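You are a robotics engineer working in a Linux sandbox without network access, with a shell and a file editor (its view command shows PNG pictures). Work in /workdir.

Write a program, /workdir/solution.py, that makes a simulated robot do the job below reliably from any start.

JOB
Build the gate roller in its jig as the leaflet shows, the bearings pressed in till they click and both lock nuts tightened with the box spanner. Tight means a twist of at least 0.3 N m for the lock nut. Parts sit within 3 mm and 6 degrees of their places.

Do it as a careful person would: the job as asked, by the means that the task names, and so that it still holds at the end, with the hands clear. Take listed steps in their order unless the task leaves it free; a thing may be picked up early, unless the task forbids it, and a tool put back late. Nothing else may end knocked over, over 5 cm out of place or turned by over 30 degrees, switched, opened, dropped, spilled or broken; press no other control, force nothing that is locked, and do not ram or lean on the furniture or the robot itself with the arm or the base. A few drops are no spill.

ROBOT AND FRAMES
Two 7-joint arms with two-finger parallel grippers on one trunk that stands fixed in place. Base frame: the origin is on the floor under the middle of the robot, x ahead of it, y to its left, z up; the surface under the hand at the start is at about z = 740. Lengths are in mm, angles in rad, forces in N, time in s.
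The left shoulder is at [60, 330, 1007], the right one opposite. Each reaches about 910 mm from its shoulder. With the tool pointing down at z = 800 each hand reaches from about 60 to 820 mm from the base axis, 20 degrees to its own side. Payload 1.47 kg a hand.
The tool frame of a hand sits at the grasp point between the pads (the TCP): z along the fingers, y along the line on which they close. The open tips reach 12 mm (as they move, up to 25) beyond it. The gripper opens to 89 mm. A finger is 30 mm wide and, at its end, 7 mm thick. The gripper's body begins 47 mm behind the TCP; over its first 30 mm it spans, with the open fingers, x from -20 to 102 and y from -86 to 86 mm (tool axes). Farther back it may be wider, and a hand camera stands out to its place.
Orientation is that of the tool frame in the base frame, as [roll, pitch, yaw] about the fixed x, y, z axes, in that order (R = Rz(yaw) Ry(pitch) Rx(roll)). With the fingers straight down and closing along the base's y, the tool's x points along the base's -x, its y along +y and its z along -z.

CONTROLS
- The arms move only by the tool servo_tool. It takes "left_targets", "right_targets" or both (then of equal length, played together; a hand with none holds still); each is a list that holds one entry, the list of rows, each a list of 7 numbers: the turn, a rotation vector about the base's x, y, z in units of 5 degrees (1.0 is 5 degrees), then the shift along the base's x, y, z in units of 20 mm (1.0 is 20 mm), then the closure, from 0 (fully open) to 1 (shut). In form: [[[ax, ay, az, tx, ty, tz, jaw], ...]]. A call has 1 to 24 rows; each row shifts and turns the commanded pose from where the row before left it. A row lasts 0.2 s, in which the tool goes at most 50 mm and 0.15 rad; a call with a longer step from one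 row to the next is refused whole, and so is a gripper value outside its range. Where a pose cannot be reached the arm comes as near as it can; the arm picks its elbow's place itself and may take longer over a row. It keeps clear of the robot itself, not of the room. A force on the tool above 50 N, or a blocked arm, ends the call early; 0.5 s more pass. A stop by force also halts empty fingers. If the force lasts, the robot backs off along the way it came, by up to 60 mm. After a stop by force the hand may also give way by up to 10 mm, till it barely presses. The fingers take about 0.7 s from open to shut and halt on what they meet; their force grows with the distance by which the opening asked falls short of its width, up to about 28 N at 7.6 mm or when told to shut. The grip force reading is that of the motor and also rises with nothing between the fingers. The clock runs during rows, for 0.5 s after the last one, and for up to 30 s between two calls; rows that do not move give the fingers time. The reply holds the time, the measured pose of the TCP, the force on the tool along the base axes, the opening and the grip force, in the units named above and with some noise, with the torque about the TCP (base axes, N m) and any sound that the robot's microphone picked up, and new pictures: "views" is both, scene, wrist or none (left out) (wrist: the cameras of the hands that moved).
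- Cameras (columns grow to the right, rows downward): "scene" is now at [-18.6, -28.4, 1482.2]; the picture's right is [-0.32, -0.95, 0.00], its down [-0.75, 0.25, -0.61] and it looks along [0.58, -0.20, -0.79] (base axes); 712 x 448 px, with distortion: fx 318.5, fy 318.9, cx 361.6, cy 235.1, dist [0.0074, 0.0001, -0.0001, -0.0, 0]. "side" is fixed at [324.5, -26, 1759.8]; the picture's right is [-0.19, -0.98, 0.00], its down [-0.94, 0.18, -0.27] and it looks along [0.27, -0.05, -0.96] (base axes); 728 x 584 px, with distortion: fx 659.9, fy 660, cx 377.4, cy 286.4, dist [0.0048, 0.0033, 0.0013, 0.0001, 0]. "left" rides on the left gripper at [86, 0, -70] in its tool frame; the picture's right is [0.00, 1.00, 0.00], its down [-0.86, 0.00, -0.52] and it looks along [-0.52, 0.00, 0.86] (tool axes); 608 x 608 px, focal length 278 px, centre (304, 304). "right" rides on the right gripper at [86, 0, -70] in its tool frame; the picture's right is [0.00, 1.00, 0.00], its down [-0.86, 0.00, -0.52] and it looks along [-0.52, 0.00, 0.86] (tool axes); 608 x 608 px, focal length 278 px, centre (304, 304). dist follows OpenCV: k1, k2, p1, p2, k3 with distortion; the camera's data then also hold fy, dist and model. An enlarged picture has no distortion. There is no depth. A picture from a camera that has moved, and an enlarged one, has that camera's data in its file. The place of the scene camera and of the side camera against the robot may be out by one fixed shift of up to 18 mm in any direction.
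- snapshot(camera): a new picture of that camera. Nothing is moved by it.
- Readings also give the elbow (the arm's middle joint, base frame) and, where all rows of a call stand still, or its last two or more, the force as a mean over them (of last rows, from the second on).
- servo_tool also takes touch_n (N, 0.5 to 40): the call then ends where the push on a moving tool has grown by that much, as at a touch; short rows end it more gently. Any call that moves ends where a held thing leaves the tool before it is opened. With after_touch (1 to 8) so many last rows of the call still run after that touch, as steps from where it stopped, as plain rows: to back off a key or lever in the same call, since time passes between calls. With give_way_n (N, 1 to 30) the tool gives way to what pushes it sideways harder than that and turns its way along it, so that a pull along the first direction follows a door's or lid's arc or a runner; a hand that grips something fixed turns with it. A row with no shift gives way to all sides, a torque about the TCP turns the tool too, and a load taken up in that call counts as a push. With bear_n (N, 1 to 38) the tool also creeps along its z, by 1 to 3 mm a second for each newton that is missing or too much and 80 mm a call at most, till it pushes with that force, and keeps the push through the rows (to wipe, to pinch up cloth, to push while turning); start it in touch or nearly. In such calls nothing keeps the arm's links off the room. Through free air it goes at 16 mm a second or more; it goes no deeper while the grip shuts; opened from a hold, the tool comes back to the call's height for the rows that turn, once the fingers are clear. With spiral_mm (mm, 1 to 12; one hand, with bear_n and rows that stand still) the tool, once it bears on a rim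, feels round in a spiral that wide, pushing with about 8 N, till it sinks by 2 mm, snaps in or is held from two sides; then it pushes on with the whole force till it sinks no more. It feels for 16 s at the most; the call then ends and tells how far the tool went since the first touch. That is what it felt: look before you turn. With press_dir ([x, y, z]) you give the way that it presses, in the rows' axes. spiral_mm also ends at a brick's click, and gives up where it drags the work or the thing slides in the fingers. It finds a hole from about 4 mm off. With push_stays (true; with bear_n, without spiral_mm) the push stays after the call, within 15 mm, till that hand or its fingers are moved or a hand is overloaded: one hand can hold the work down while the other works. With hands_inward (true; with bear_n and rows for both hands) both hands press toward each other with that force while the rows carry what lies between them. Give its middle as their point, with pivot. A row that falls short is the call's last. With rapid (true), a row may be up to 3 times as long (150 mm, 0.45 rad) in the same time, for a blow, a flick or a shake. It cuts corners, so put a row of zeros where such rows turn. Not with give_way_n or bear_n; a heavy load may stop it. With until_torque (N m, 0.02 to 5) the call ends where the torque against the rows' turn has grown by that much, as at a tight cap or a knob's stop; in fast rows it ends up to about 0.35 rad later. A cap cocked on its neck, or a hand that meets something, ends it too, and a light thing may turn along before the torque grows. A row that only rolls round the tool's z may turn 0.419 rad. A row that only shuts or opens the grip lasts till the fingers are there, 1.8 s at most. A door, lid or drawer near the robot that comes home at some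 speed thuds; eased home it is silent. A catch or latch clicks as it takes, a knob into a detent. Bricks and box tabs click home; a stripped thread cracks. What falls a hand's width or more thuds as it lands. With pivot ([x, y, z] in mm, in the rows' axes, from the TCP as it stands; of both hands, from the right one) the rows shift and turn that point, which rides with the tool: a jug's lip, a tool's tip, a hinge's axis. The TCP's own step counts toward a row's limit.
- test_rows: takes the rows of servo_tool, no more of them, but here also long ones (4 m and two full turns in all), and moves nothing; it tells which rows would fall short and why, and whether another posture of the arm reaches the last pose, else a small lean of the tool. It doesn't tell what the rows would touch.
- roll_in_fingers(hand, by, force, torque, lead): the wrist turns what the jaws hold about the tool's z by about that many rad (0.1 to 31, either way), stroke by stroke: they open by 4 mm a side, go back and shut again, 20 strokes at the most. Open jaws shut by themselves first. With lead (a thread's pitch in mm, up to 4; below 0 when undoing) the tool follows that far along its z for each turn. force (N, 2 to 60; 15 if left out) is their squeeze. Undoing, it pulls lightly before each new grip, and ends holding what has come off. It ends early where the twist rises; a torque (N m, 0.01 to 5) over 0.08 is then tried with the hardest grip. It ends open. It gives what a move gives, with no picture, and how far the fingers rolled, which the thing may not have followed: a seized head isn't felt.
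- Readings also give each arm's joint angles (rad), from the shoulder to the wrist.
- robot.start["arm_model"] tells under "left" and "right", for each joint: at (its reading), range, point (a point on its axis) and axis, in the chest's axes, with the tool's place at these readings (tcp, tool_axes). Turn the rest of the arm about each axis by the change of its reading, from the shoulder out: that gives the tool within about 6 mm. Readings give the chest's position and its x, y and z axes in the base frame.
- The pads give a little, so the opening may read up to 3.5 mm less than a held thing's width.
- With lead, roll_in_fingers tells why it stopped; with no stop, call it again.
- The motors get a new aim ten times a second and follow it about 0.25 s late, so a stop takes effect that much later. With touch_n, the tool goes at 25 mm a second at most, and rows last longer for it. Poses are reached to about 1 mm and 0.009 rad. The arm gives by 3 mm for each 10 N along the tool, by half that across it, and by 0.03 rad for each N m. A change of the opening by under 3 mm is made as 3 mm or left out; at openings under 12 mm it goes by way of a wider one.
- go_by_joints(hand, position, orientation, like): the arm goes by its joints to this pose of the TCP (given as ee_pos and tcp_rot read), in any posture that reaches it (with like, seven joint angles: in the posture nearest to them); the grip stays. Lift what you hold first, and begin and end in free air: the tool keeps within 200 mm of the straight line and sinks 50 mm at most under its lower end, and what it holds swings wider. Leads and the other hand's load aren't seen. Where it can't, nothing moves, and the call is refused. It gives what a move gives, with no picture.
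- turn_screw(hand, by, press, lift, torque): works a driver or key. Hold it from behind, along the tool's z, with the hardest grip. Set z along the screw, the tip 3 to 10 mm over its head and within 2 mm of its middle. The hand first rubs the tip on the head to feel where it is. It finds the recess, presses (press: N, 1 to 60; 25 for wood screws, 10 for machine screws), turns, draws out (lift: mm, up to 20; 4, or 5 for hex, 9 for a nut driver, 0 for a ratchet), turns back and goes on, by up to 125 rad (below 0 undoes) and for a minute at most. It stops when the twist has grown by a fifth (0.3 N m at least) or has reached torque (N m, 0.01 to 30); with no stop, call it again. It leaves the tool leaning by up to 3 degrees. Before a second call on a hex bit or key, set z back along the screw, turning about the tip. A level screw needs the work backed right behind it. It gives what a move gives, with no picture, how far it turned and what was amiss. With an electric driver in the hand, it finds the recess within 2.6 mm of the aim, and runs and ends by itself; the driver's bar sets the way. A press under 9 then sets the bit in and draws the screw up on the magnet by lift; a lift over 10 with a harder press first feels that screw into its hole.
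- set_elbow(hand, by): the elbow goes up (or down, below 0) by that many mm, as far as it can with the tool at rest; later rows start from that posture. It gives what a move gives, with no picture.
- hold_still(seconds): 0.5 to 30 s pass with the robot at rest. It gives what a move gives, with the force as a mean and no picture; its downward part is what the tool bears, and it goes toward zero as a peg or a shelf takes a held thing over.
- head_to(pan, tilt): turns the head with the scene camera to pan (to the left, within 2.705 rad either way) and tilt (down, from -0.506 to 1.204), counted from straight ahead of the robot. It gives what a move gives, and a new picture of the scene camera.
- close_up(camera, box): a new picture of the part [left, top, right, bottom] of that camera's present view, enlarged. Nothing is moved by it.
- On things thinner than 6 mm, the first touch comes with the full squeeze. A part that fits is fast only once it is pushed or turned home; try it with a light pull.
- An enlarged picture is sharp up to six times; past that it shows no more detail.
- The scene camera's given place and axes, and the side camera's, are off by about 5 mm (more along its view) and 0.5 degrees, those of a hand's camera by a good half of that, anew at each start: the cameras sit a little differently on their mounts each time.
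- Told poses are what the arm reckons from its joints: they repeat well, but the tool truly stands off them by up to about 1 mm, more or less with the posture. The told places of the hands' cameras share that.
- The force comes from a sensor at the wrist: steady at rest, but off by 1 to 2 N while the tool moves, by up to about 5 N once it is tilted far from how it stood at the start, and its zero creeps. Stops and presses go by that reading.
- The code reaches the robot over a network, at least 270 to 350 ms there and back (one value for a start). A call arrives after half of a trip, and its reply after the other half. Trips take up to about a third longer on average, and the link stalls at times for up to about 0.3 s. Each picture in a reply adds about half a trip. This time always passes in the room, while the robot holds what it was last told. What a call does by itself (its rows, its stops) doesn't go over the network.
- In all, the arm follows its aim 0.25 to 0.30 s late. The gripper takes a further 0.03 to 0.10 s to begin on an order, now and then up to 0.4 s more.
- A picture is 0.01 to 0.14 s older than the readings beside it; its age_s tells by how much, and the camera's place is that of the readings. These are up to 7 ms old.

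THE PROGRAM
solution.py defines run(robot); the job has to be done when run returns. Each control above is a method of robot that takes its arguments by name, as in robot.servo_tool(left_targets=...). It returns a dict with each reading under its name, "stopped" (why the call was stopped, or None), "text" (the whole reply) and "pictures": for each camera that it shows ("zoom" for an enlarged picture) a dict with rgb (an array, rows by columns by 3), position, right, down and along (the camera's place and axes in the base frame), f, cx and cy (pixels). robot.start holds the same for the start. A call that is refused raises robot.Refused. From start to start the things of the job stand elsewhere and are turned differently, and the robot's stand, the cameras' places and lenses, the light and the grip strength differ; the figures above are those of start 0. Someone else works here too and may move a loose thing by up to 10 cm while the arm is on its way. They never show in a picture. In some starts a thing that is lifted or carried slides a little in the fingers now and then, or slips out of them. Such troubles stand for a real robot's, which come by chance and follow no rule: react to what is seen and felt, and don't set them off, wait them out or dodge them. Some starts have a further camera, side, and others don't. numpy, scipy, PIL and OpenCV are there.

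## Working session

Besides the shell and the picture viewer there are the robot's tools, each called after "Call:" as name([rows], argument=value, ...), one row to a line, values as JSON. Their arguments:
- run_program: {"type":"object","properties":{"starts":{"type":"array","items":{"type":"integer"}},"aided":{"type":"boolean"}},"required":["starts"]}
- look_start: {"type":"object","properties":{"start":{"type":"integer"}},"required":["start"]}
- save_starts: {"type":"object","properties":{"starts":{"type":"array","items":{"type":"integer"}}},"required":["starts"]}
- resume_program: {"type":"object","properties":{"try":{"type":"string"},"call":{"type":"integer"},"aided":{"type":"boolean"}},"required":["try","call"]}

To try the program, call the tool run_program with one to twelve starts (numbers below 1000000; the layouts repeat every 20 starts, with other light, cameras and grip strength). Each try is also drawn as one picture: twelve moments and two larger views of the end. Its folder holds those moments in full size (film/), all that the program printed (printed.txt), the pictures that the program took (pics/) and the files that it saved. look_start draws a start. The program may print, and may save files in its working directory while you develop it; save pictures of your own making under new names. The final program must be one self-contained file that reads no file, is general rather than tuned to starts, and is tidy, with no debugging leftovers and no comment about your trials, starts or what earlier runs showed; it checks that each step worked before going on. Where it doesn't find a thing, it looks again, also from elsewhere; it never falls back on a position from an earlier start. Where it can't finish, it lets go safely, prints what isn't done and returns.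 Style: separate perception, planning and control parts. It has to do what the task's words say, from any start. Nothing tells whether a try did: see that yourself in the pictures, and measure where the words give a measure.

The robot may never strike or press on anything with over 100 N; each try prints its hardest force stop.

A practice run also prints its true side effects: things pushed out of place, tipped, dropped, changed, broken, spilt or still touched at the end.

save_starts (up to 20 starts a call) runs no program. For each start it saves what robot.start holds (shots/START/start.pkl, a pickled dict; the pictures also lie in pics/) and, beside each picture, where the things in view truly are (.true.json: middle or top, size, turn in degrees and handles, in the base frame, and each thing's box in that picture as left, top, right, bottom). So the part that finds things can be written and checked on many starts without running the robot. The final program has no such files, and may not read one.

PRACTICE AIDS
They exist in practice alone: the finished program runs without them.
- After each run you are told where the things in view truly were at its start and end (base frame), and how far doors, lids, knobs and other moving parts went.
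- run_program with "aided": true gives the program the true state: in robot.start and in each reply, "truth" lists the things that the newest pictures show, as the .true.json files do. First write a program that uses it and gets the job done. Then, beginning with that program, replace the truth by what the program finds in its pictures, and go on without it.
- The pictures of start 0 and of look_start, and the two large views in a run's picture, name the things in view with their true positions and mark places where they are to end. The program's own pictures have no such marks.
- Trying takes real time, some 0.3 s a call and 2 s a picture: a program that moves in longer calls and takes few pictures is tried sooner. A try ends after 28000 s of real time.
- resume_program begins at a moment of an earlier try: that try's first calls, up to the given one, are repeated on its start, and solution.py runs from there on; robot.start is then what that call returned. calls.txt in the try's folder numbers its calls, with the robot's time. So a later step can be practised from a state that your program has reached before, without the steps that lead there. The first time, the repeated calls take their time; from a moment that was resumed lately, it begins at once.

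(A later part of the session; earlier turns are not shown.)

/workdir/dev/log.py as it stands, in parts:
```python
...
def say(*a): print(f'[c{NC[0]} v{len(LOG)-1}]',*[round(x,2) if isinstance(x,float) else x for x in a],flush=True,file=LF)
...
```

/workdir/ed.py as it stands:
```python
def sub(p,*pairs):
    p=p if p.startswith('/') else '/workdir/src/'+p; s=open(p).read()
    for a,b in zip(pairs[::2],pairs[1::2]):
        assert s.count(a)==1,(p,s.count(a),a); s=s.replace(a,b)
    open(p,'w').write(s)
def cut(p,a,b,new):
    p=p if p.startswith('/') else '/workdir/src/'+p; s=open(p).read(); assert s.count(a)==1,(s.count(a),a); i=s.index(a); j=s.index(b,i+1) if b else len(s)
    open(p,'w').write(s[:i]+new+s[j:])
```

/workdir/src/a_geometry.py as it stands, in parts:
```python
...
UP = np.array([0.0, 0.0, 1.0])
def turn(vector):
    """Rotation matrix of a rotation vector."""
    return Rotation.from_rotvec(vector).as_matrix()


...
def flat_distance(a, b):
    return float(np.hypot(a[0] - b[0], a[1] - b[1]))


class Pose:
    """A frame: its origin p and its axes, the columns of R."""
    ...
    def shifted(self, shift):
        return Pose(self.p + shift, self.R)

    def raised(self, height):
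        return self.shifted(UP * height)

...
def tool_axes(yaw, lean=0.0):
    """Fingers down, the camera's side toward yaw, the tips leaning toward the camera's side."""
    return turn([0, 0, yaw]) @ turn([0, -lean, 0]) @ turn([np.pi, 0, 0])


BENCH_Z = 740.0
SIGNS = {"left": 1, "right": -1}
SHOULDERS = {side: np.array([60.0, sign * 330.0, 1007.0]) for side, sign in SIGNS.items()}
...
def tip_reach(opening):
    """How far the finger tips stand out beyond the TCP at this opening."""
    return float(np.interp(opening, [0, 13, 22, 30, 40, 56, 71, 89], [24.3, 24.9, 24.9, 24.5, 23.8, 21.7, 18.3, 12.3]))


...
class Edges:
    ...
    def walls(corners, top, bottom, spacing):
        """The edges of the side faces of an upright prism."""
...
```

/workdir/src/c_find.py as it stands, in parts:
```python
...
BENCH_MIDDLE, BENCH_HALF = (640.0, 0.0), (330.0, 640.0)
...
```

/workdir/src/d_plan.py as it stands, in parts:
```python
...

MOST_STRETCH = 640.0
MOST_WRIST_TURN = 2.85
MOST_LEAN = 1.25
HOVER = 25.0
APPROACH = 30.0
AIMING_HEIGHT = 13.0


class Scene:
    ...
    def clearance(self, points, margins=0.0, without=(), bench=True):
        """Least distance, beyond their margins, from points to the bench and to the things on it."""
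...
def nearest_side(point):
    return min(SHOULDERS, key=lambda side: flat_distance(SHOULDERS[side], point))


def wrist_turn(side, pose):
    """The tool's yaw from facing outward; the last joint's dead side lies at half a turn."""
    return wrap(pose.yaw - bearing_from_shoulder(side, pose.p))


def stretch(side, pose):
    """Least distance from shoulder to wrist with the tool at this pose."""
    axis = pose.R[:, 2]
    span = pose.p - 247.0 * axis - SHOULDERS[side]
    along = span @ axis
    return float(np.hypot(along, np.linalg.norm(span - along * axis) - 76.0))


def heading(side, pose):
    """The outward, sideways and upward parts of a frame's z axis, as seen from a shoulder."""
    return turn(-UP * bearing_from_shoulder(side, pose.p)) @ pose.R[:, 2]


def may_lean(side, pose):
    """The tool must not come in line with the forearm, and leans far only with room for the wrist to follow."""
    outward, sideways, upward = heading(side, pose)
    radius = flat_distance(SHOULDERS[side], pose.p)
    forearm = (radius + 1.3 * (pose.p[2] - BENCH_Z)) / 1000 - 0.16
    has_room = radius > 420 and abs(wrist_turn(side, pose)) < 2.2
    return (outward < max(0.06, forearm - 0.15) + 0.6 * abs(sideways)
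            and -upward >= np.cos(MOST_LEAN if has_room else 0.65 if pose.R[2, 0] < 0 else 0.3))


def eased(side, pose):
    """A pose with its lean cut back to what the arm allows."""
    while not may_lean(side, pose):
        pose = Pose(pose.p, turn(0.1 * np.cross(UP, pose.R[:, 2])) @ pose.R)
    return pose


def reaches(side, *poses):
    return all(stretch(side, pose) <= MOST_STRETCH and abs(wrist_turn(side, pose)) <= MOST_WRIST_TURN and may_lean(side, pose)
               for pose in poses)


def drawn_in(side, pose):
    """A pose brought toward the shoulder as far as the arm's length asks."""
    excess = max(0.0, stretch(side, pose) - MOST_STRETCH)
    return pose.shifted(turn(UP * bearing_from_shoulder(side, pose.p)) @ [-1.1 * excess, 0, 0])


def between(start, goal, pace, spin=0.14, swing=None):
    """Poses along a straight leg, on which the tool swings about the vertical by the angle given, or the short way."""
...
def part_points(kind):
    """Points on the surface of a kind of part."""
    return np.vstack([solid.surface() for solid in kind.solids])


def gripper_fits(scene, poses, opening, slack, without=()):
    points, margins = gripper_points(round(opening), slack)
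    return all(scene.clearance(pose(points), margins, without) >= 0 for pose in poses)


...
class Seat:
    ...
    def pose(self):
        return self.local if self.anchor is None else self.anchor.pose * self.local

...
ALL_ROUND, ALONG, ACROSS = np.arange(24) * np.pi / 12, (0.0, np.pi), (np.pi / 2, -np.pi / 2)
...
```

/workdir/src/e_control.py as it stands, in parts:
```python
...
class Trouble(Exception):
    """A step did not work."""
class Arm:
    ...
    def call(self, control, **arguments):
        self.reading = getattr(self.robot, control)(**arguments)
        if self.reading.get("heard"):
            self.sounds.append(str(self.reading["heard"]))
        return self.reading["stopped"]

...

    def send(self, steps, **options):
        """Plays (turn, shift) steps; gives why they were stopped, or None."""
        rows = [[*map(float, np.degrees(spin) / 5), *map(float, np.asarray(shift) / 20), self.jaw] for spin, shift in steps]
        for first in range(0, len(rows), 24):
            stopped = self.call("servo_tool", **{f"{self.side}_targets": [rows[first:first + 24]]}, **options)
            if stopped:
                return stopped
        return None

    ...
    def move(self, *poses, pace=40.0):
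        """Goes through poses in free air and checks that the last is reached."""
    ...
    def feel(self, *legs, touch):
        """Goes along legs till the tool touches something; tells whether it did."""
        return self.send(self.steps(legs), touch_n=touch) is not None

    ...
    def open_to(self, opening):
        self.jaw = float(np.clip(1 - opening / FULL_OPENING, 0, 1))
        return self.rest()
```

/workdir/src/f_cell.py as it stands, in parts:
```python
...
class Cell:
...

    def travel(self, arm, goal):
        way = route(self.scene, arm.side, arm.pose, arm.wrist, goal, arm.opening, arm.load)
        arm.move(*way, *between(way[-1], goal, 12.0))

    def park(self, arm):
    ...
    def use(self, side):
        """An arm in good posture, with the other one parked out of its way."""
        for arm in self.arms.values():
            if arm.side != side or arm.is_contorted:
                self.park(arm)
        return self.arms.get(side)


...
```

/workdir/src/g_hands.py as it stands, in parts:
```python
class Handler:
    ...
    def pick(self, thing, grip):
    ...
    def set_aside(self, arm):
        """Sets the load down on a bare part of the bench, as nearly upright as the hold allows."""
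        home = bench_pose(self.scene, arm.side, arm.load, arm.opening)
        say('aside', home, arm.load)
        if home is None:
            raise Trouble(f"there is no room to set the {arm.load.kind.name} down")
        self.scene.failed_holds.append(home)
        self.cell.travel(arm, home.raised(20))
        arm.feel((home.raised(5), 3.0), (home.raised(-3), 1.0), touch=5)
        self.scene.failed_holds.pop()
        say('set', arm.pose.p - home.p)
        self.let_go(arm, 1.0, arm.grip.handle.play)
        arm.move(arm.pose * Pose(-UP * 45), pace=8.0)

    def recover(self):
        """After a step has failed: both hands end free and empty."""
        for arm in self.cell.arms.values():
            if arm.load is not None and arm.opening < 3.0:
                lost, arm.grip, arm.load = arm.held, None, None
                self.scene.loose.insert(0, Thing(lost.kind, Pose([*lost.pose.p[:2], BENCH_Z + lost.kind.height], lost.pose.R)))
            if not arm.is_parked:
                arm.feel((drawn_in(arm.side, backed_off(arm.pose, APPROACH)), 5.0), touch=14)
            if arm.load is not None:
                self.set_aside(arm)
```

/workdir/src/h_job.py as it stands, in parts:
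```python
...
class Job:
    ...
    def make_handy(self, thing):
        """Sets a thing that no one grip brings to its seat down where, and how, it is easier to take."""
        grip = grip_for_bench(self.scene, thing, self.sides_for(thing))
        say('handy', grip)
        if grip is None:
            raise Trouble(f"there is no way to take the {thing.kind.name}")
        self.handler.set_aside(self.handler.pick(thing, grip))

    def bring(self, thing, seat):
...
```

View /workdir/v/m.png

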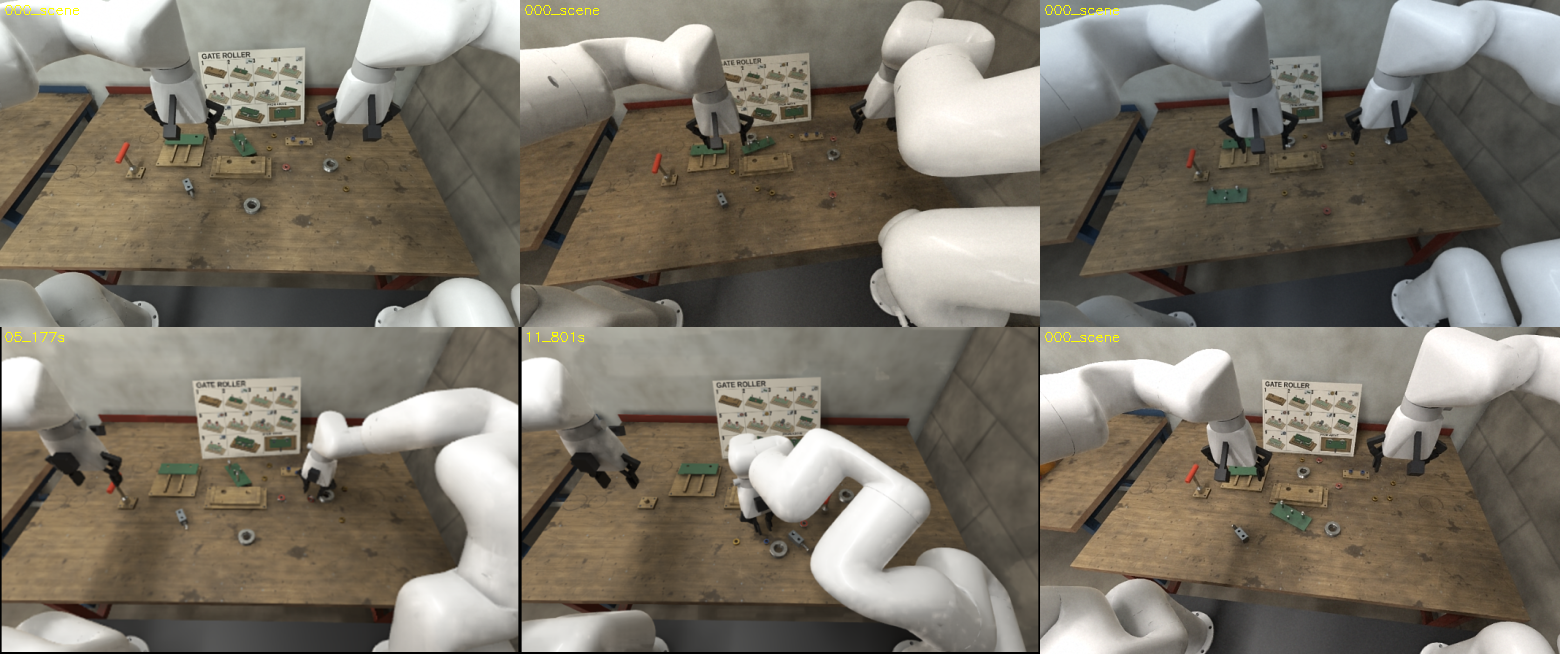

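```bash
cd /workdir; sed -n '/^\[c322 /,$p' runs/021_start205/log.txt | cut -c1-380; awk '$1>=322' runs/021_start205/joints.txt; grep -E "OK" runs/021_start205/log.txt; for r in runs/021_*; do python3 - <<EOF
import re,numpy as np
L=[l for l in open('$r/joints.txt')]
E=np.array([[float(x) for x in re.findall(r'\[(.*?)\]',l)[-1].split()] for l in L])
print(E[:,1].min(),E[:,1].max(),E[:,2].min(),sum('go_by' in l for l in L), np.sort(E[:,1])[:12])
EOF
done
```

```text
[c322 v94]   > servo_tool {} stopped in row 24 (right hand): the arm was blocked (forearm on something outside) {'the right forearm leant on something, up to 23 N': '', 'stops so far': 2} <[ 577.5 -316.7  780.3] y82.7 t65.9> [ 0.4 -0.1 -0.8] [0.11 0.01 0.05] 16.8
[c322 v94] ==== FAILED the right arm was stopped: stopped in row 24 (right hand): the arm was blocked (forearm on something outside); the commanded pose is now the measured one
[c323 v94]   > servo_tool {'touch_n': 14} None {'the right forearm leant on something, up to 31 N': '', 'stops so far': 2} <[ 577.2 -314.8  809.5] y82.4 t66.0> [ 0.7 -0.1 -1.2] [0.16 0.03 0.09] 16.8
[c323 v94] aside <[404.92  55.77 768.84] y48.3 t22.7> <lock nut [-1.29  0.25 16.54] y-118.0 t157.3 s1.00>
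[c324 v94]   > servo_tool {} None {'the right forearm leant on something, up to 20 N': '', 'stops so far': 2} <[425.4  22.  818. ] y51.7 t13.9> [ 0.8  1.2 19.5] [-0.1   0.13 -0.04] 17.2
[c325 v94]   > servo_tool {} stopped in row 3 (right hand): the force on the tool passed its limit at 50 N (the readings are from after the stop) {'stops so far': '3, the hardest at 50 N'} <[416.7  52.3 810.3] y48.7 t19.9> [ 0.6 -0.6 -1.8] [ 0.01  0.13 -0.04] 17.2
[c325 v94] SETBACK the right arm was stopped: stopped in row 3 (right hand): the force on the tool passed its limit at 50 N (the readings are from after the stop); the commanded pose is now the measured one
[c326 v94]   > servo_tool {'touch_n': 14} None {'stops so far': '3, the hardest at 50 N'} <[417.   53.7 842.9] y48.7 t19.6> [ 1.2 -0.3 -0.5] [ 0.02  0.19 -0.07] 17.2
[c326 v94] aside <[406.77  53.4  768.84] y25.4 t22.7> <lock nut [-1.29  0.25 16.54] y-118.0 t157.3 s1.00>
[c327 v94]   > servo_tool {} None {'stops so far': '3, the hardest at 50 N'} <[406.7  52.9 788.5] y25.4 t22.8> [ 0.9  0.2 -0.4] [-0.02  0.15 -0.02] 17.2
[c328 v94]   > servo_tool {'touch_n': 5} stopped in row 13 (right hand): the force on the tool changed by as much as was asked {'stops so far': '3, the hardest at 50 N'} <[406.9  53.1 768.3] y25.4 t22.7> [ 1.  -0.1  0. ] [ 0.    0.15 -0.03] 17.2
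[c328 v94] set [ 0.13 -0.3  -0.54]
[c329 v94]   > servo_tool {} None {'stops so far': '3, the hardest at 50 N'} <[407.   53.  768.3] y25.4 t22.7> [ 0.8 -0.2 -0.6] [ 0.01  0.16 -0.03] 26.5
[c330 v94]   > servo_tool {} None {'stops so far': '3, the hardest at 50 N'} <[407.   53.1 769.2] y25.4 t22.7> [ 0.7 -0.2 -0.4] [ 0.02  0.12 -0.03] 26.5
[c331 v94]   > servo_tool {} None {'stops so far': '3, the hardest at 50 N'} <[422.1  60.1 810.3] y25.4 t22.7> [ 1.1 -0.2 -0.6] [ 0.02  0.18 -0.05] 26.5
322 r servo [-1.3   1.24  1.08  1.93  0.1   0.83 -1.97] <[ 577.5 -316.7  780.3] y82.7 t65.9> [ 181.  -592.2 1078.9]
323 r servo [-1.33  1.19  1.12  1.96  0.12  0.85 -1.93] <[ 577.2 -314.8  809.5] y82.4 t66.0> [ 173.9 -590.9 1095. ]
324 r servo [-1.7  -0.64  2.35  1.78  0.43  1.17 -0.42] <[425.4  22.  818. ] y51.7 t13.9> [ 122.8 -131.  1220. ]
325 r servo [-1.74 -0.78  2.39  1.57  0.45  1.35 -0.32] <[416.7  52.3 810.3] y48.7 t19.9> [ 135. -106. 1188.]
326 r servo [-1.72 -0.74  2.36  1.54  0.43  1.41 -0.31] <[417.   53.7 842.9] y48.7 t19.6> [ 131.  -113.  1197.9]
327 r servo [-1.79 -0.83  2.38  1.57  0.63  1.41 -0.04] <[406.7  52.9 788.5] y25.4 t22.8> [ 149.  -101.8 1175.9]
328 r servo [-1.8  -0.87  2.39  1.57  0.66  1.38 -0.06] <[406.9  53.1 768.3] y25.4 t22.7> [ 151.1  -96.1 1166. ]
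329 r servo [-1.8  -0.87  2.39  1.57  0.66  1.38 -0.06] <[407.   53.  768.3] y25.4 t22.7> [ 151.1  -96.1 1166. ]
330 r servo [-1.8  -0.87  2.39  1.57  0.66  1.38 -0.06] <[407.   53.1 769.2] y25.4 t22.7> [ 151.1  -96.1 1166.9]
331 r servo [-1.83 -0.85  2.36  1.46  0.63  1.49 -0.03] <[422.1  60.1 810.3] y25.4 t22.7> [ 157.  -102.1 1171. ]
[c84 v27] ==== OK <ball bearing [471.82 -72.82 748.98] y105.0 t0.5 s0.77>
[c144 v42] ==== OK <brass spacer [397.92 149.19 748.35] y137.5 t0.7 s0.69>
[c233 v62] ==== OK <box spanner [ 525.32 -149.6   843.83] y155.4 t0.1 s0.86>
[c307 v91] ==== OK <grooved wheel [ 595.96 -235.04  758.51] y-0.0 t0.6 s0.86>
-610.0 508.0 1026.0 15 [-610.  -609.2 -609.  -608.9 -584.  -575.9 -541.1 -541.  -539.1 -531.
 -530.1 -530.1]
-594.1 491.1 995.8 4 [-594.1 -592.2 -592.1 -590.9 -459.9 -459.9 -457.  -451.8 -431.2 -425.9
 -424.9 -423. ]
-600.1 606.1 1035.1 5 [-600.1 -599.1 -598.1 -597.  -454.9 -433.1 -429.  -420.  -411.  -410.
 -404.  -402. ]
-593.1 479.9 990.0 11 [-593.1 -592.  -588.9 -588.9 -537.1 -529.  -501.  -471.9 -469.  -463.1
 -453.1 -451. ]
```

```bash
cd /workdir && for r in runs/021_*; do echo $r; python3 - <<EOF
import re,numpy as np
L=[l for l in open('$r/joints.txt')]
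last=-9
for i,l in enumerate(L):
    e=[float(x) for x in re.findall(r'\[(.*?)\]',l)[-1].split()]
    if abs(e[1])>520:
        if i>last+1: print(l.strip())
        last=i
EOF
done
```

```text
runs/021_start107
43 r servo [-0.94  1.12  0.89  1.77  0.42  0.97 -2.18] <[ 592.4 -232.2  779.9] y92.7 t68.8> [ 258.1 -530.1 1104.9]
148 r servo [-1.41  1.38  1.16  2.14  0.02  0.45 -1.86] <[ 588.7 -290.7  779.9] y69.6 t68.9> [ 154.  -610.  1041.9]
252 r servo [-1.07  0.95  0.82  1.96  0.77  0.83 -2.37] <[ 595.4 -310.3  783.2] y74.7 t69.0> [ 217.8 -539.1 1148.1]
329 r servo [ 1.3  -1.06 -1.05  2.2  -0.86  1.63  0.52] <[ 430.1 -419.7  998.8] y0.2 t0.2> [  40.  -575.9 1174. ]
456 r servo [ 1.34 -1.1  -1.05  2.18 -0.89  1.68  0.55] <[ 429.8 -420.6 1000.1] y0.0 t0.0> [  47.  -584.  1162.1]
runs/021_start205
158 r servo [-1.34  1.2   1.06  2.03  0.24  0.74 -2.06] <[ 569.  -316.6  780.2] y78.4 t67.9> [ 168.9 -594.1 1090.2]
322 r servo [-1.3   1.24  1.08  1.93  0.1   0.83 -1.97] <[ 577.5 -316.7  780.3] y82.7 t65.9> [ 181.  -592.2 1078.9]
runs/021_start206
370 l servo [ 1.96 -1.34 -1.89  2.67 -0.58  0.05 -1.2 ] <[399.7  31.1 865.2] y-88.2 t69.1> [ 216.1  578.  1056.9]
415 r servo [-1.31  1.39  1.15  2.24 -0.12  0.58 -1.82] <[ 511.6 -184.1  779.6] y88.3 t69.0> [ 181.9 -600.1 1038.9]
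runs/021_start9
295 r servo [ 1.16 -0.87 -1.04  2.22 -0.72  1.48  0.4 ] <[ 428.8 -419.3  999.3] y0.2 t0.4> [  18.  -537.1 1217. ]
411 r servo [-1.24  1.47  1.14  2.37 -0.31  0.37 -1.65] <[ 474.7 -109.7  779.6] y89.4 t68.9> [ 201.  -592.  1016.1]
585 r servo [ 1.14 -0.83 -1.04  2.21 -0.69  1.47  0.37] <[ 430.8 -421.5 1001.5] y0.2 t0.1> [  19.  -529.  1224.9]
```

```bash
cd /workdir && grep -c "lift_elbow" src/e_control.py; python3 - <<'EOF'
from ed import *
cut('d_plan.py','def may_lean(side, pose):','def eased(','''def may_lean(side, pose):
    """Whether the arm can follow the tool's lean.

    The tool must not come in line with the forearm, and wrist and elbow must not swing out toward the room's
    walls. So it leans far only at some distance from the shoulder, with the wrist toward the other arm.
    """
    outward, sideways, upward = heading(side, pose)
    radius, sign = flat_distance(SHOULDERS[side], pose.p), SIGNS[side]
    forearm = (radius + 1.3 * (pose.p[2] - BENCH_Z)) / 1000 - 0.16
    has_room = radius > 420 and 0 < sign * wrist_turn(side, pose) < 2.2
    return (outward < max(0.06, forearm - 0.15) + 0.6 * abs(sideways)
            and sign * pose(-UP * WRIST_LENGTH)[1] < max(sign * pose.p[1] + 30, 500)
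            and -upward >= np.cos(MOST_LEAN if has_room else 0.65 if radius > 420 or pose.R[2, 0] < 0 else 0.3))


''')
sub('d_plan.py','span = pose.p - 247.0 * axis - SHOULDERS[side]','span = pose.p - WRIST_LENGTH * axis - SHOULDERS[side]',
 'np.linalg.norm(span - along * axis) - 76.0))','np.linalg.norm(span - along * axis) - WRIST_OFFSET))',
 'MOST_STRETCH = 640.0\n','WRIST_LENGTH, WRIST_OFFSET = 247.0, 76.0\nMOST_STRETCH = 640.0\n',
 'abs(wrist_turn(side, pose)) <= MOST_WRIST_TURN and may_lean(side, pose)\n               for pose in poses)',
 'may_lean(side, pose)\n               and abs(wrist_turn(side, pose)) <= MOST_WRIST_TURN - 0.7 * max(pose.R[2, 0], 0) for pose in poses)')
open('src/d_plan.py','a').write('''

def shove_poses(scene, side, thing):
    """Where shut fingers begin and end a push that moves a thing toward free room; or None."""
    points = thing.pose(part_points(thing.kind))
    middle = points.mean(axis=0)

    def room(way):
        return min(scene.clearance(points + SHOVE * way, without=[thing], bench=False), 25) - 0.2 * flat_distance(middle + SHOVE * way, BENCH_MIDDLE)

    for way in sorted((turn(UP * yaw)[:, 0] for yaw in ALL_ROUND), key=room, reverse=True):
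        behind = middle - way * (np.max((middle - points) @ way) + 11)
        for tips, quarter in itertools.product((middle[2] - 2, points[:, 2].max() - 4), ACROSS):
            start = Pose([*behind[:2], tips + tip_reach(0)], tool_axes(np.arctan2(way[1], way[0]) + quarter))
            end = start.shifted(SHOVE * way)
            if (reaches(side, start.raised(APPROACH), end.raised(APPROACH)) and gripper_fits(scene, [start, start.raised(15)], 0, 1.0)
                    and gripper_fits(scene, between(start, end, 10.0), 0, 1.0, [thing])):
                return start, end
    return None
''')
sub('d_plan.py','APPROACH = 30.0\n','APPROACH = 30.0\nSHOVE = 35.0\n')
sub('e_control.py','''    def send(self, steps, **options):''','''    def lift_elbow(self):
        self.call("set_elbow", hand=self.side, by=300)

    def send(self, steps, **options):''')
sub('f_cell.py','''    def travel(self, arm, goal):
''','''    def travel(self, arm, goal):
        if arm.is_contorted:
            arm.lift_elbow()
''')
sub('g_hands.py','arm.move(arm.pose * Pose(-UP * 45), pace=8.0)','arm.move(drawn_in(arm.side, arm.pose * Pose(-UP * 45)), pace=8.0)',
'''    def recover(self):''','''    def shove(self, thing):
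        """Pushes a thing that the fingers do not get round to where they may."""
        arm = self.cell.use(nearest_side(thing.pose.p))
        poses = shove_poses(self.scene, arm.side, thing)
        say('shove', poses)
        if poses is None:
            raise Trouble(f"there is no way to take the {thing.kind.name}")
        arm.open_to(0)
        self.cell.travel(arm, poses[0].raised(APPROACH))
        arm.feel(*((pose, 3.0) for pose in poses), touch=8)
        arm.move(arm.pose.raised(APPROACH), pace=10.0)

    def recover(self):''')
sub('h_job.py','''        say('handy', grip)
        if grip is None:
            raise Trouble(f"there is no way to take the {thing.kind.name}")
        self.handler.set_aside(self.handler.pick(thing, grip))''','''        say('handy', grip)
        if grip is None:
            self.handler.shove(thing)
        else:
            self.handler.set_aside(self.handler.pick(thing, grip))''')
EOF
cat src/c_find.py; cd dev; python3 k2.py | grep -v '\[\]'
```

```text
0

def wood_colour(views):
    return np.median(np.concatenate([view.rgb[:330:6, ::6].reshape(-1, 3) for view in views]), axis=0).astype(np.float32)


def cue_map(views, colour, grid, leaflet):
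    """A material's cue on a grid, as a mean over the views in which those from straight above count most."""
    total, weight = np.zeros(grid.size[::-1], np.float32), np.full(grid.size[::-1], 1e-3, np.float32)
    for view in views:
        rows, columns = view.rgb.shape[:2]
        rays = view.rays(np.dstack(np.meshgrid(np.linspace(0, columns, 16), np.linspace(0, rows, 16))))
        steepness = np.maximum(0, -(rays @ view.camera.R[2]) / np.linalg.norm(rays, axis=2))
        worth = cv2.resize(steepness.astype(np.float32) ** 8, (columns, rows)) * view.free_of(leaflet)
        both = grid.redraw(view, np.dstack([view.cues[colour] * worth, worth]))
        total += both[..., 0]
        weight += both[..., 1]
    return total / weight


def pattern(kind, yaw, step):
    """A filter that gives 1 where a cue fills a kind's marks and none of its blanks."""
    size = int(max(np.hypot(abs(x) + a, abs(y) + b) + outer for x, y, a, b, _, outer in kind.blanks) / step) + 1
    columns, rows = np.meshgrid(*[np.arange(-size, size + 1, dtype=np.float32) * step] * 2)
    xs, ys = columns * np.cos(yaw) + rows * np.sin(yaw), rows * np.cos(yaw) - columns * np.sin(yaw)

    def spread(patches):
        inside = np.zeros(xs.shape, np.float32)
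        for x, y, half_x, half_y, inner, outer in patches:
            away = np.hypot(np.maximum(abs(xs - x) - half_x, 0), np.maximum(abs(ys - y) - half_y, 0))
            inside += (away >= inner) & (away <= outer)
        return inside / inside.sum()

    return spread(kind.marks) - spread(kind.blanks)


def match(kind, views, centre, half, leaflet=None, least=0.3, most=8, step=None):
    """Places round a centre, at its height, where a kind's colour pattern shows; the best first."""
    step = step or float(np.clip(kind.radius / 25, 0.8, 1.8 if kind.colours[0] == "steel" else 3.0))
    grid = Grid(Pose(centre), np.asarray(half) + min(kind.radius, 120) + 10, step)
    cue = cue_map(views, kind.colours[0], grid, leaflet)
    if cue.max() < least:
        return []
    best, best_yaw = np.full(cue.shape, -1, np.float32), np.zeros(cue.shape, np.float32)
    for yaw in np.arange(0, kind.period, max(2.5 / kind.radius, 0.03)) if kind.period >= np.pi else [0.0]:
        score = cv2.filter2D(cue, -1, pattern(kind, yaw, step), borderType=cv2.BORDER_CONSTANT)
        best_yaw[score > best] = yaw
        best = np.maximum(best, score)
    found = []
    while len(found) < most:
        _, score, _, cell = cv2.minMaxLoc(best)
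        if score < least:
            break
        place = grid.point(cell)
        if np.all(np.abs(place - centre)[:2] <= half):
            found.append(Thing(kind, Pose.level(place, best_yaw[cell[::-1]]), score))
        cv2.circle(best, cell, int(min(1.5 * kind.radius, 40) / step), -1, -1)
    return found


def turned(pose, angle):
    """A pose turned about its own z."""
    return pose * Pose.level((0, 0, 0), angle)


def best_fit(fits, *groups):
    return max(fits, key=lambda fit: fit.score(*groups))


def fit_ring(kind, views, guess):
    flat = fit_edges(views, kind.edges, guess, (1.2, 1.2, 1.2, 0, 0, 0))
    free = best_fit(fit_edges(views, kind.edges, start, (1.2, 1.2, 4, 0.15, 0.15, 0)) for start in (guess, flat.pose))
    fit = flat if flat.score() > free.score() - 0.06 else free
    return Thing(kind, fit.pose, fit.score())


def fit_nut(kind, views, guess, doubt=(0.8, 0.8, 2.0, 0.3, 0.3, 0.0)):
    collar = fit_edges(views, kind.edges.only("collar"), guess, doubt, starts=150)
    fit = best_fit(fit_edges(views, kind.edges, turned(collar.pose, yaw), [*np.multiply(doubt[:5], 0.3), 0.1], starts=20)
                   for yaw in np.linspace(0, kind.period, 6, endpoint=False))
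    return Thing(kind, fit.pose, fit.score())


def fit_block(kind, views, guess):
    fit = best_fit(fit_edges(views, kind.edges, turned(guess, yaw) * Pose((0, y, 0)), (1.5, 1.5, 2, 0.01, 0.01, 0.05), starts=30)
                   for y in (0, -4, 4) for yaw in (0, -0.1, 0.1))

    def stem_roughness(side):
        points = fit.pose([[x, side * y, -9] for x in (-3, 0, 3) for y in np.arange(36, 52, 0.25)])
        rows = [cv2.remap(view.tones, view.project(points).astype(np.float32).reshape(3, -1, 2), None, cv2.INTER_LINEAR)
                for view in views if view.shows(points).all()]
        return np.mean(np.abs(np.diff(rows, axis=2))) if rows else 0.0

    return Thing(kind, turned(fit.pose, np.pi * (stem_roughness(1) > stem_roughness(-1))), fit.score("holes"))


def fit_plate(kind, views, guess):
    """Either plate: its green outline first, then the studs or holes, which tell it from the other and its way round."""
    outline = kind.edges.only("outline")
    rough = fit_edges(views, outline, guess, (4, 4, 8, 0.15, 0.12, 0.06), "green")
    rough = fit_edges(views, outline, rough.pose, (1, 1, 3, 0.1, 0.04, 0.02), "green")
    groups = ("holes",) if kind is COVER else ("axles", "pins")
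    fit = best_fit((fit_edges(views, kind.edges, turned(rough.pose, yaw), (0.3, 0.3, 0.6, 0.025, 0.008, 0.004))
                    for yaw in (0, np.pi)), *groups)
    return Thing(kind, fit.pose, 0.7 * fit.score(*groups) + 0.4 * fit.score("outline"))


def fit_spanner(kind, views, guess):
    rough = fit_edges(views, kind.edges.only("handle"), guess, (2, 2, 3, 0, 0.01, 0.04), "red")
    fit = fit_edges(views, kind.edges.only("handle"), rough.pose, (1, 1, 2, 0, 0.01, 0.02))
    return Thing(kind, fit.pose, fit.score())


def fit_board(kind, views, guess):
    views = sorted(views, key=lambda view: flat_distance(view.camera.p, guess.p))[:4]
    fit = best_fit(fit_edges(views, kind.edges, turned(guess, yaw), (1.5, 1.5, 0.4, 0, 0, 0.015), starts=30) for yaw in (0, np.pi))
    return Thing(kind, fit.pose, fit.score())


FITTERS = {SPACER: fit_ring, BEARING: fit_ring, WHEEL: fit_ring, NUT: fit_nut, BLOCK: fit_block, PLATE: fit_plate,
           COVER: fit_plate, SPANNER: fit_spanner}
LEAST_SCORE, GOOD_SCORE = 0.36, 0.62


def measure(kind, views, near, leaflet=None):
    """The exact pose of a thing that close-ups show near a point, or None."""
    guesses = []
    for z in near[2] + np.array([0, -6, 6, 12, 20, 28]):
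        guesses += match(kind, views, [near[0], near[1], z], 20, leaflet, least=0.25, most=1)
    best = None
    for guess in sorted(guesses, key=lambda thing: -thing.score)[:3]:
        thing = FITTERS[kind](kind, views, guess.pose)
        if best is None or thing.score > best.score:
            best = thing
    return best if best is not None and best.score >= LEAST_SCORE else None



BENCH_MIDDLE, BENCH_HALF = (640.0, 0.0), (330.0, 640.0)
BOARDS = (JIG, RACK, NUT_STAND, SPANNER_STAND)
# Kind, the height at which its top is looked for, and the least score; the most distinct kinds come first.
LOOSE_PARTS = ((SPANNER, 856, 0.7), (PLATE, 760, 0.7), (BEARING, 749, 0.42), (WHEEL, 758, 0.58),
               (BLOCK, 767, 0.6), (NUT, 764, 0.4), (SPACER, 749, 0.4))


def find_fixtures(views):
    """The leaflet and the boards, from views of the whole bench."""
    def anywhere(kind, z, leaflet, least, most):
        return match(kind, views, [*BENCH_MIDDLE, z], BENCH_HALF, leaflet, least, most)

    found = {LEAFLET: thing for thing in anywhere(LEAFLET, BENCH_Z + LEAFLET.height, None, 0.4, 1)}
    for kind in BOARDS:
        least = 0.7
        for guess in anywhere(kind, BENCH_Z + kind.height, found.get(LEAFLET), 0.3, 4):
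            thing = fit_board(kind, views, guess.pose)
            if guess.score + thing.score > least:
                found[kind], least = thing, guess.score + thing.score
    return found


def find_parts(views, known, leaflet, middle=BENCH_MIDDLE, half=BENCH_HALF):
    """Roughly where loose parts lie that are not among the known things. Both plates are listed as axle plates."""
    def is_part_of(guess, thing):
        if thing.kind in BOARDS or (thing.kind in (PLATE, COVER) and guess.kind is not PLATE):
            return False
        return thing.distance([*guess.pose.p[:2], thing.pose.p[2] - 2]) < (22 if guess.kind is PLATE is thing.kind else 3)

    found = []
    for kind, z, least in LOOSE_PARTS:
        for guess in match(kind, views, [*middle, z], half, leaflet, least):
            if not any(is_part_of(guess, thing) for thing in known + found):
                found.append(guess)
    return found


def follow(thing, views, *doubts):
    """A thing's pose from new views, close to where it was. A wider doubt counts only if it fits clearly better."""
    best = None
    for doubt in doubts:
        fit = fit_edges(views, thing.kind.edges, thing.pose, np.multiply(doubt, [1, 1, 1, 1, 1, thing.kind.period > 0]), starts=120)
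        if best is None or fit.score() > best.score() + 0.04:
            best = fit
    return Thing(thing.kind, best.pose, best.score())


def realign(thing, view):
    """A thing shifted on its level to where one more view shows it."""
    edges = (thing.kind.edges if thing.is_upright else thing.kind.all_edges).posed(Pose(R=thing.pose.R))
    fit = fit_edges([view], edges, Pose(thing.pose.p), (1.3, 1.3, 0, 0, 0, 0), starts=120)
    return Thing(thing.kind, Pose(fit.pose.p, thing.pose.R), fit.score())
18 150
```

```bash
cd /workdir && cat src/b_view.py
```

```text
# =============================================================================
# Perception
# =============================================================================


def ramp(values, low, high):
    return np.clip((values - low) / (high - low), 0, 1)


class Optics:
    """What is learnt about a hand camera: how it sits on its mount, and how it shows the bench's wood."""

    def __init__(self, mount=Pose(), wood=(115.0, 100.0, 75.0)):
        self.mount, self.wood = mount, np.array(wood, np.float32)


class View:
    """A picture of a hand camera, with the poses of camera and tool."""

    def __init__(self, picture, optics, opening):
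        left, _, right = np.linalg.svd(np.array([picture["right"], picture["down"], picture["along"]]).T)
        self.told = Pose(picture["position"], left @ right)
        self.tool = self.told * HAND_CAMERA.inverse()
        self.optics, self.opening = optics, opening
        self.rgb = np.ascontiguousarray(picture["rgb"], dtype=np.uint8)
        self.focal = float(picture["f"])
        self.centre = np.array([picture["cx"], picture["cy"]], float) - 0.5

    @property
    def camera(self):
        return self.told * self.optics.mount

    def project(self, points):
        local = self.camera.inverse()(points)
        return local[..., :2] / np.maximum(local[..., 2:], 1.0) * self.focal + self.centre

    def rays(self, pixels):
        """Directions of pixels in the camera's own axes."""
        flat = (np.asarray(pixels, float) - self.centre) / self.focal
        return np.concatenate([flat, np.ones_like(flat[..., :1])], axis=-1)

    def on_level(self, pixels, z):
        return meet_level(self.camera, self.rays(pixels), z)

    def foot(self, z):
        """The middle of what the view shows well at this level."""
        return (self.on_level(self.centre, z) + [*self.camera.p[:2], z]) / 2

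    def shows(self, points, margin=2):
        pixels = self.project(points)
        size = np.array(self.rgb.shape[1::-1])
        return np.all((pixels >= margin) & (pixels < size - margin), axis=-1)

    def scale(self, point):
        """Pixels for each mm at a point."""
        return self.focal / max(1.0, self.camera.inverse()(point)[2])

    def tones(self):
        """Smoothed logarithm of the picture, in which an edge is as strong in dim light as in bright."""
        return np.log(cv2.GaussianBlur(self.rgb.astype(np.float32), (0, 0), 0.8) + 15)

    def cues(self):
        """How well each pixel fits each material, from 0 to 1, judged against the bench's colour."""
        smooth = cv2.GaussianBlur(self.rgb.astype(np.float32), (0, 0), 0.6 if self.focal < 400 else 1.3)
        red, green, blue = np.moveaxis(np.log((smooth + 4) / (self.optics.wood + 4)), 2, 0)
        warm, cold = red - green, blue - green
        cues = {"red": ramp(warm, 0.18, 0.36),
                "green": ramp(-warm, 0.16, 0.26) * ramp(-warm - cold, 0.06, 0.18),
                "blue": ramp(cold, 0.32, 0.46)}
        cues["steel"] = ramp(cold - warm, 0.12, 0.24) * (1 - cues["green"]) * (1 - ramp(cold, 0.42, 0.55))
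        cues["brass"] = np.maximum(ramp(-cold, 0.1, 0.22) * (1 - cues["red"]) * (1 - cues["green"]),
                                   ramp(smooth[..., 0], 235, 250) * ramp(smooth[..., 0] - smooth[..., 2], 8, 30))
        cues["paper"] = ramp(cold - warm, 0.08, 0.14) * ramp(green, 0.1, 0.25) * (1 - cues["green"])
        return cues

    def cue_of(self, kind):
        return np.max([self.cues[colour] for colour in kind.colours], axis=0)

    def free_of_gripper(self):
        mask = np.ones(self.rgb.shape[:2], np.uint8)
        for low, high in gripper_boxes(self.opening):
            corners = self.tool(list(itertools.product(*zip(low - 1, high + 1))))
            cv2.fillConvexPoly(mask, cv2.convexHull(np.clip(self.project(corners), -3e4, 3e4).astype(np.int32)), 0)
        return mask

    def free_of(self, leaflet):
        """Where the picture shows neither the gripper nor the leaflet, whose drawings look like the parts."""
        mask = self.free_of_gripper.copy()
        if leaflet is not None:
            sheet = leaflet.pose([[x, 0.6 * z, z] for x in np.linspace(-218, 218, 9) for z in range(0, 280, 15)])
            sheet = sheet[self.camera.inverse()(sheet)[:, 2] > 15]
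            if len(sheet) > 2:
                cv2.fillConvexPoly(mask, cv2.convexHull(np.clip(self.project(sheet), -3e4, 3e4).astype(np.int32)), 0)
        return mask


def meet_level(camera, rays, z):
    directions = rays @ camera.R.T
    return camera.p + directions * ((z - camera.p[2]) / directions[..., 2:])


class Grid:
    """Square cells on the x-y plane of a frame: columns run along x, rows along y."""

    def __init__(self, frame, half, step):
        self.frame, self.step = frame, step
        self.middle = np.round(np.broadcast_to(half, 2) / step).astype(int)
        self.size = tuple((2 * self.middle + 1).tolist())

    def point(self, cells):
        flat = (np.asarray(cells, float) - self.middle) * self.step
        return self.frame(np.concatenate([flat, np.zeros_like(flat[..., :1])], axis=-1))

    def redraw(self, view, image):
        """An image that goes with a view, as it would look from straight over the grid."""
        shrink = view.focal / np.linalg.norm(view.camera.p - self.frame.p) * self.step
        if shrink > 1.5:
            image = cv2.GaussianBlur(image, (0, 0), 0.35 * shrink)
        origin, column, row = view.camera.inverse()(self.point([[0, 0], [1, 0], [0, 1]]))
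        lens = np.array([[view.focal, 0, view.centre[0]], [0, view.focal, view.centre[1]], [0, 0, 1]])
        return cv2.warpPerspective(image, lens @ np.column_stack([column - origin, row - origin, origin]), self.size,
                                   flags=cv2.INTER_LINEAR | cv2.WARP_INVERSE_MAP)


def calibrate_mount(views):
    """How a hand camera sits on its mount, from overlapping views of the bench's grain.

    Gives the correction and the mismatch that is left, in mm.
    """
    sift = cv2.SIFT_create(nfeatures=4000, contrastThreshold=0.008)
    features = []
    for view in views:
        grid = Grid(Pose(view.foot(BENCH_Z)), 300, 0.8)
        grey = cv2.convertScaleAbs(cv2.cvtColor(view.rgb, cv2.COLOR_RGB2GRAY), alpha=110 / float(view.optics.wood[1]))
        keys, descriptors = sift.detectAndCompute(grid.redraw(view, grey), grid.redraw(view, view.free_of_gripper))
        if len(keys) < 20:
            continue
        points = grid.point(np.array([key.pt for key in keys]) - 0.25)
        features.append((view, points, view.rays(view.project(points)), descriptors))
    pairs = []
    for (a, points_a, rays_a, marks_a), (b, points_b, rays_b, marks_b) in itertools.combinations(features, 2):
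        matches = [(m.queryIdx, m.trainIdx) for m, second in cv2.BFMatcher().knnMatch(marks_a, marks_b, 2)
                   if m.distance < 0.75 * second.distance
                   and flat_distance(points_a[m.queryIdx], points_b[m.trainIdx]) < 35]
        if len(matches) >= 15:
            i, j = np.array(matches).T
            pairs.append((a, rays_a[i], b, rays_b[j]))
    if len(pairs) < len(views):
        return Pose(), np.inf
    spots = {view: next(i for i, other in enumerate(views) if np.linalg.norm(other.tool.p - view.tool.p) < 10) for view in views}

    def mount(x):
        return Pose(x[:3], turn(x[3:6] / 1000))

    def mismatch(x):
        """The arm stands off its told pose by a little at each spot; the rest of x holds these shifts and turns."""
        cameras = {}
        for view, spot in spots.items():
            off = x[6:].reshape(-1, 6)[spot]
            cameras[view] = Pose(view.tool.p + off[:3], turn(off[3:] / 500) @ view.tool.R) * HAND_CAMERA * mount(x)
        gaps = [meet_level(cameras[a], rays_a, BENCH_Z) - meet_level(cameras[b], rays_b, BENCH_Z) for a, rays_a, b, rays_b in pairs]
        return np.concatenate(gaps)[:, :2].ravel()

    def softened(x, spread):
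        gaps = mismatch(x)
        return np.concatenate([gaps / (1 + (gaps / spread) ** 2) ** 0.4, 1.5 * x[6:]])

    x = np.zeros(6 + 6 * len(views))
    for spread in (3.0, 0.5):
        x = least_squares(softened, x, args=(spread,), max_nfev=15).x
    return mount(x), float(np.median(np.abs(mismatch(x))))


class Fit:
    """A part's pose, and how well each of its edges that shows was met (0 to 1)."""

    def __init__(self, pose, support=np.zeros(0), groups=np.zeros(0, str)):
        self.pose, self.support, self.groups = pose, support, groups

    def score(self, *groups):
        support = self.support[np.isin(self.groups, groups)] if groups else self.support
        return float(support.sum() / max(len(support), 12))


def edge_candidates(view, edges, pose, doubt, least_reach, cue, keep=6):
    """Looks across each model edge for edges of the picture.

    Gives, in mm across the edge: how each point moves with the pose's six
    numbers, and the candidates' offsets; then their strengths and the groups.
    """
    shown = edges.shown_to(pose.inverse()(view.camera.p)) & view.shows(pose(edges.points))
    shown[shown] = ~behind_gripper(view.tool, view.camera.p, view.opening, pose(edges.points[shown]))
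    if not shown.any():
        return np.zeros((0, 6)), np.zeros((0, keep)), np.zeros((0, keep)), edges.groups[shown]
    points, scale = pose(edges.points[shown]), view.scale(pose(edges.points[shown].mean(axis=0)))
    pixels = view.project(points)
    along = view.project(points + 0.01 * edges.tangents[shown] @ pose.R.T) - pixels
    across = along[:, ::-1] * [1, -1] / (np.linalg.norm(along, axis=1, keepdims=True) + 1e-12)
    slopes = np.column_stack([np.sum((view.project(points + 0.01 * axis) - pixels) * across, axis=1)
                              for axis in pose.R.T]) / (0.01 * scale)
    motion = np.hstack([slopes, np.cross(edges.points[shown], slopes)])

    span = min(int(max(least_reach, 2.5 * spread_of(motion, doubt)) * scale), 150) + keep
    lines = (pixels[:, None] + np.arange(-span, span + 1)[:, None] * across[:, None]).astype(np.float32)
    image = view.tones if cue is None else cv2.GaussianBlur(view.cues[cue], (0, 0), 1.5)
    profile = np.mean([cv2.remap(image, lines + (across[:, None, ::-1] * [side, -side]).astype(np.float32), None,
                                 cv2.INTER_LINEAR, borderMode=cv2.BORDER_REPLICATE) for side in (-1.5, 0, 1.5)], axis=0)
    change = np.linalg.norm(np.atleast_3d(profile[:, 2:] - profile[:, :-2]), axis=2)
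    before, here, after = change[:, :-2], change[:, 1:-1], change[:, 2:]
    strength = np.where((here >= before) & (here > after), here ** 2 / (here ** 2 + 0.09 ** 2), 0.0)
    offsets = np.arange(2 - span, span - 1) + np.clip((after - before) / np.maximum(2 * (2 * here - before - after), 1e-9), -1, 1)
    best = np.argsort(-strength * np.exp(-0.5 * (offsets / span) ** 2), axis=1)[:, :keep]
    return (motion, np.take_along_axis(offsets, best, 1) / scale, np.take_along_axis(strength, best, 1),
            edges.groups[shown])


def spread_of(motion, doubt):
    """How far the edges may lie from where a doubtful pose puts them."""
    return float(np.percentile(np.linalg.norm(motion * doubt, axis=1), 75))


def fit_edges(views, edges, pose, doubt, cue=None, starts=80):
    """Moves a model from a guessed pose onto the edges that the views show.

    doubt tells how far the guess may be off: along the model's x, y, z, and about them.
    With a cue, only that material's borders count as edges.
    """
    doubt = np.maximum(np.array(doubt, float), 1e-5)
    fine = max(0.15 if len(views) == 1 else 0.22, 0.8 / max(view.scale(pose.p) for view in views)) * (1 if cue is None else 2)
    chance = np.random.default_rng(0)
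    moved, support, groups = np.zeros(6), np.zeros(0), np.zeros(0, str)
    for share in (1.0, 0.4, 0.1):
        found = [edge_candidates(view, edges, pose, doubt * share, 4 * fine, cue) for view in views]
        motion, offsets, strength, groups = (np.concatenate(each) for each in zip(*found))
        if len(motion) < 8:
            return Fit(pose)
        changes = chance.normal(size=(max(1, int(starts * share)), 6)) * doubt * share
        changes[0] = 0
        for blur in np.geomspace(max(fine, 0.4 * spread_of(motion, doubt * share)), fine, 10).tolist() + [fine] * 2:
            pull = strength * np.exp(-0.5 * ((offsets - (changes @ motion.T)[..., None]) / blur) ** 2)
            targets, weights = offsets[np.arange(len(offsets)), pull.argmax(axis=2)], pull.max(axis=2)
            leash = (2 * blur / doubt) ** 2
            weighted = motion.T * weights[:, None]
            changes = np.linalg.solve(weighted @ motion + np.diag(leash),
                                      weighted @ targets[..., None] - (leash * moved)[:, None])[..., 0]
        winner = np.argmax(weights.mean(axis=1) - 0.004 * (((changes + moved) / doubt) ** 2).sum(axis=1))
        pose = pose * Pose(changes[winner, :3], turn(changes[winner, 3:]))
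        moved, support = moved + changes[winner], weights[winner]
    return Fit(pose, support, groups)
```

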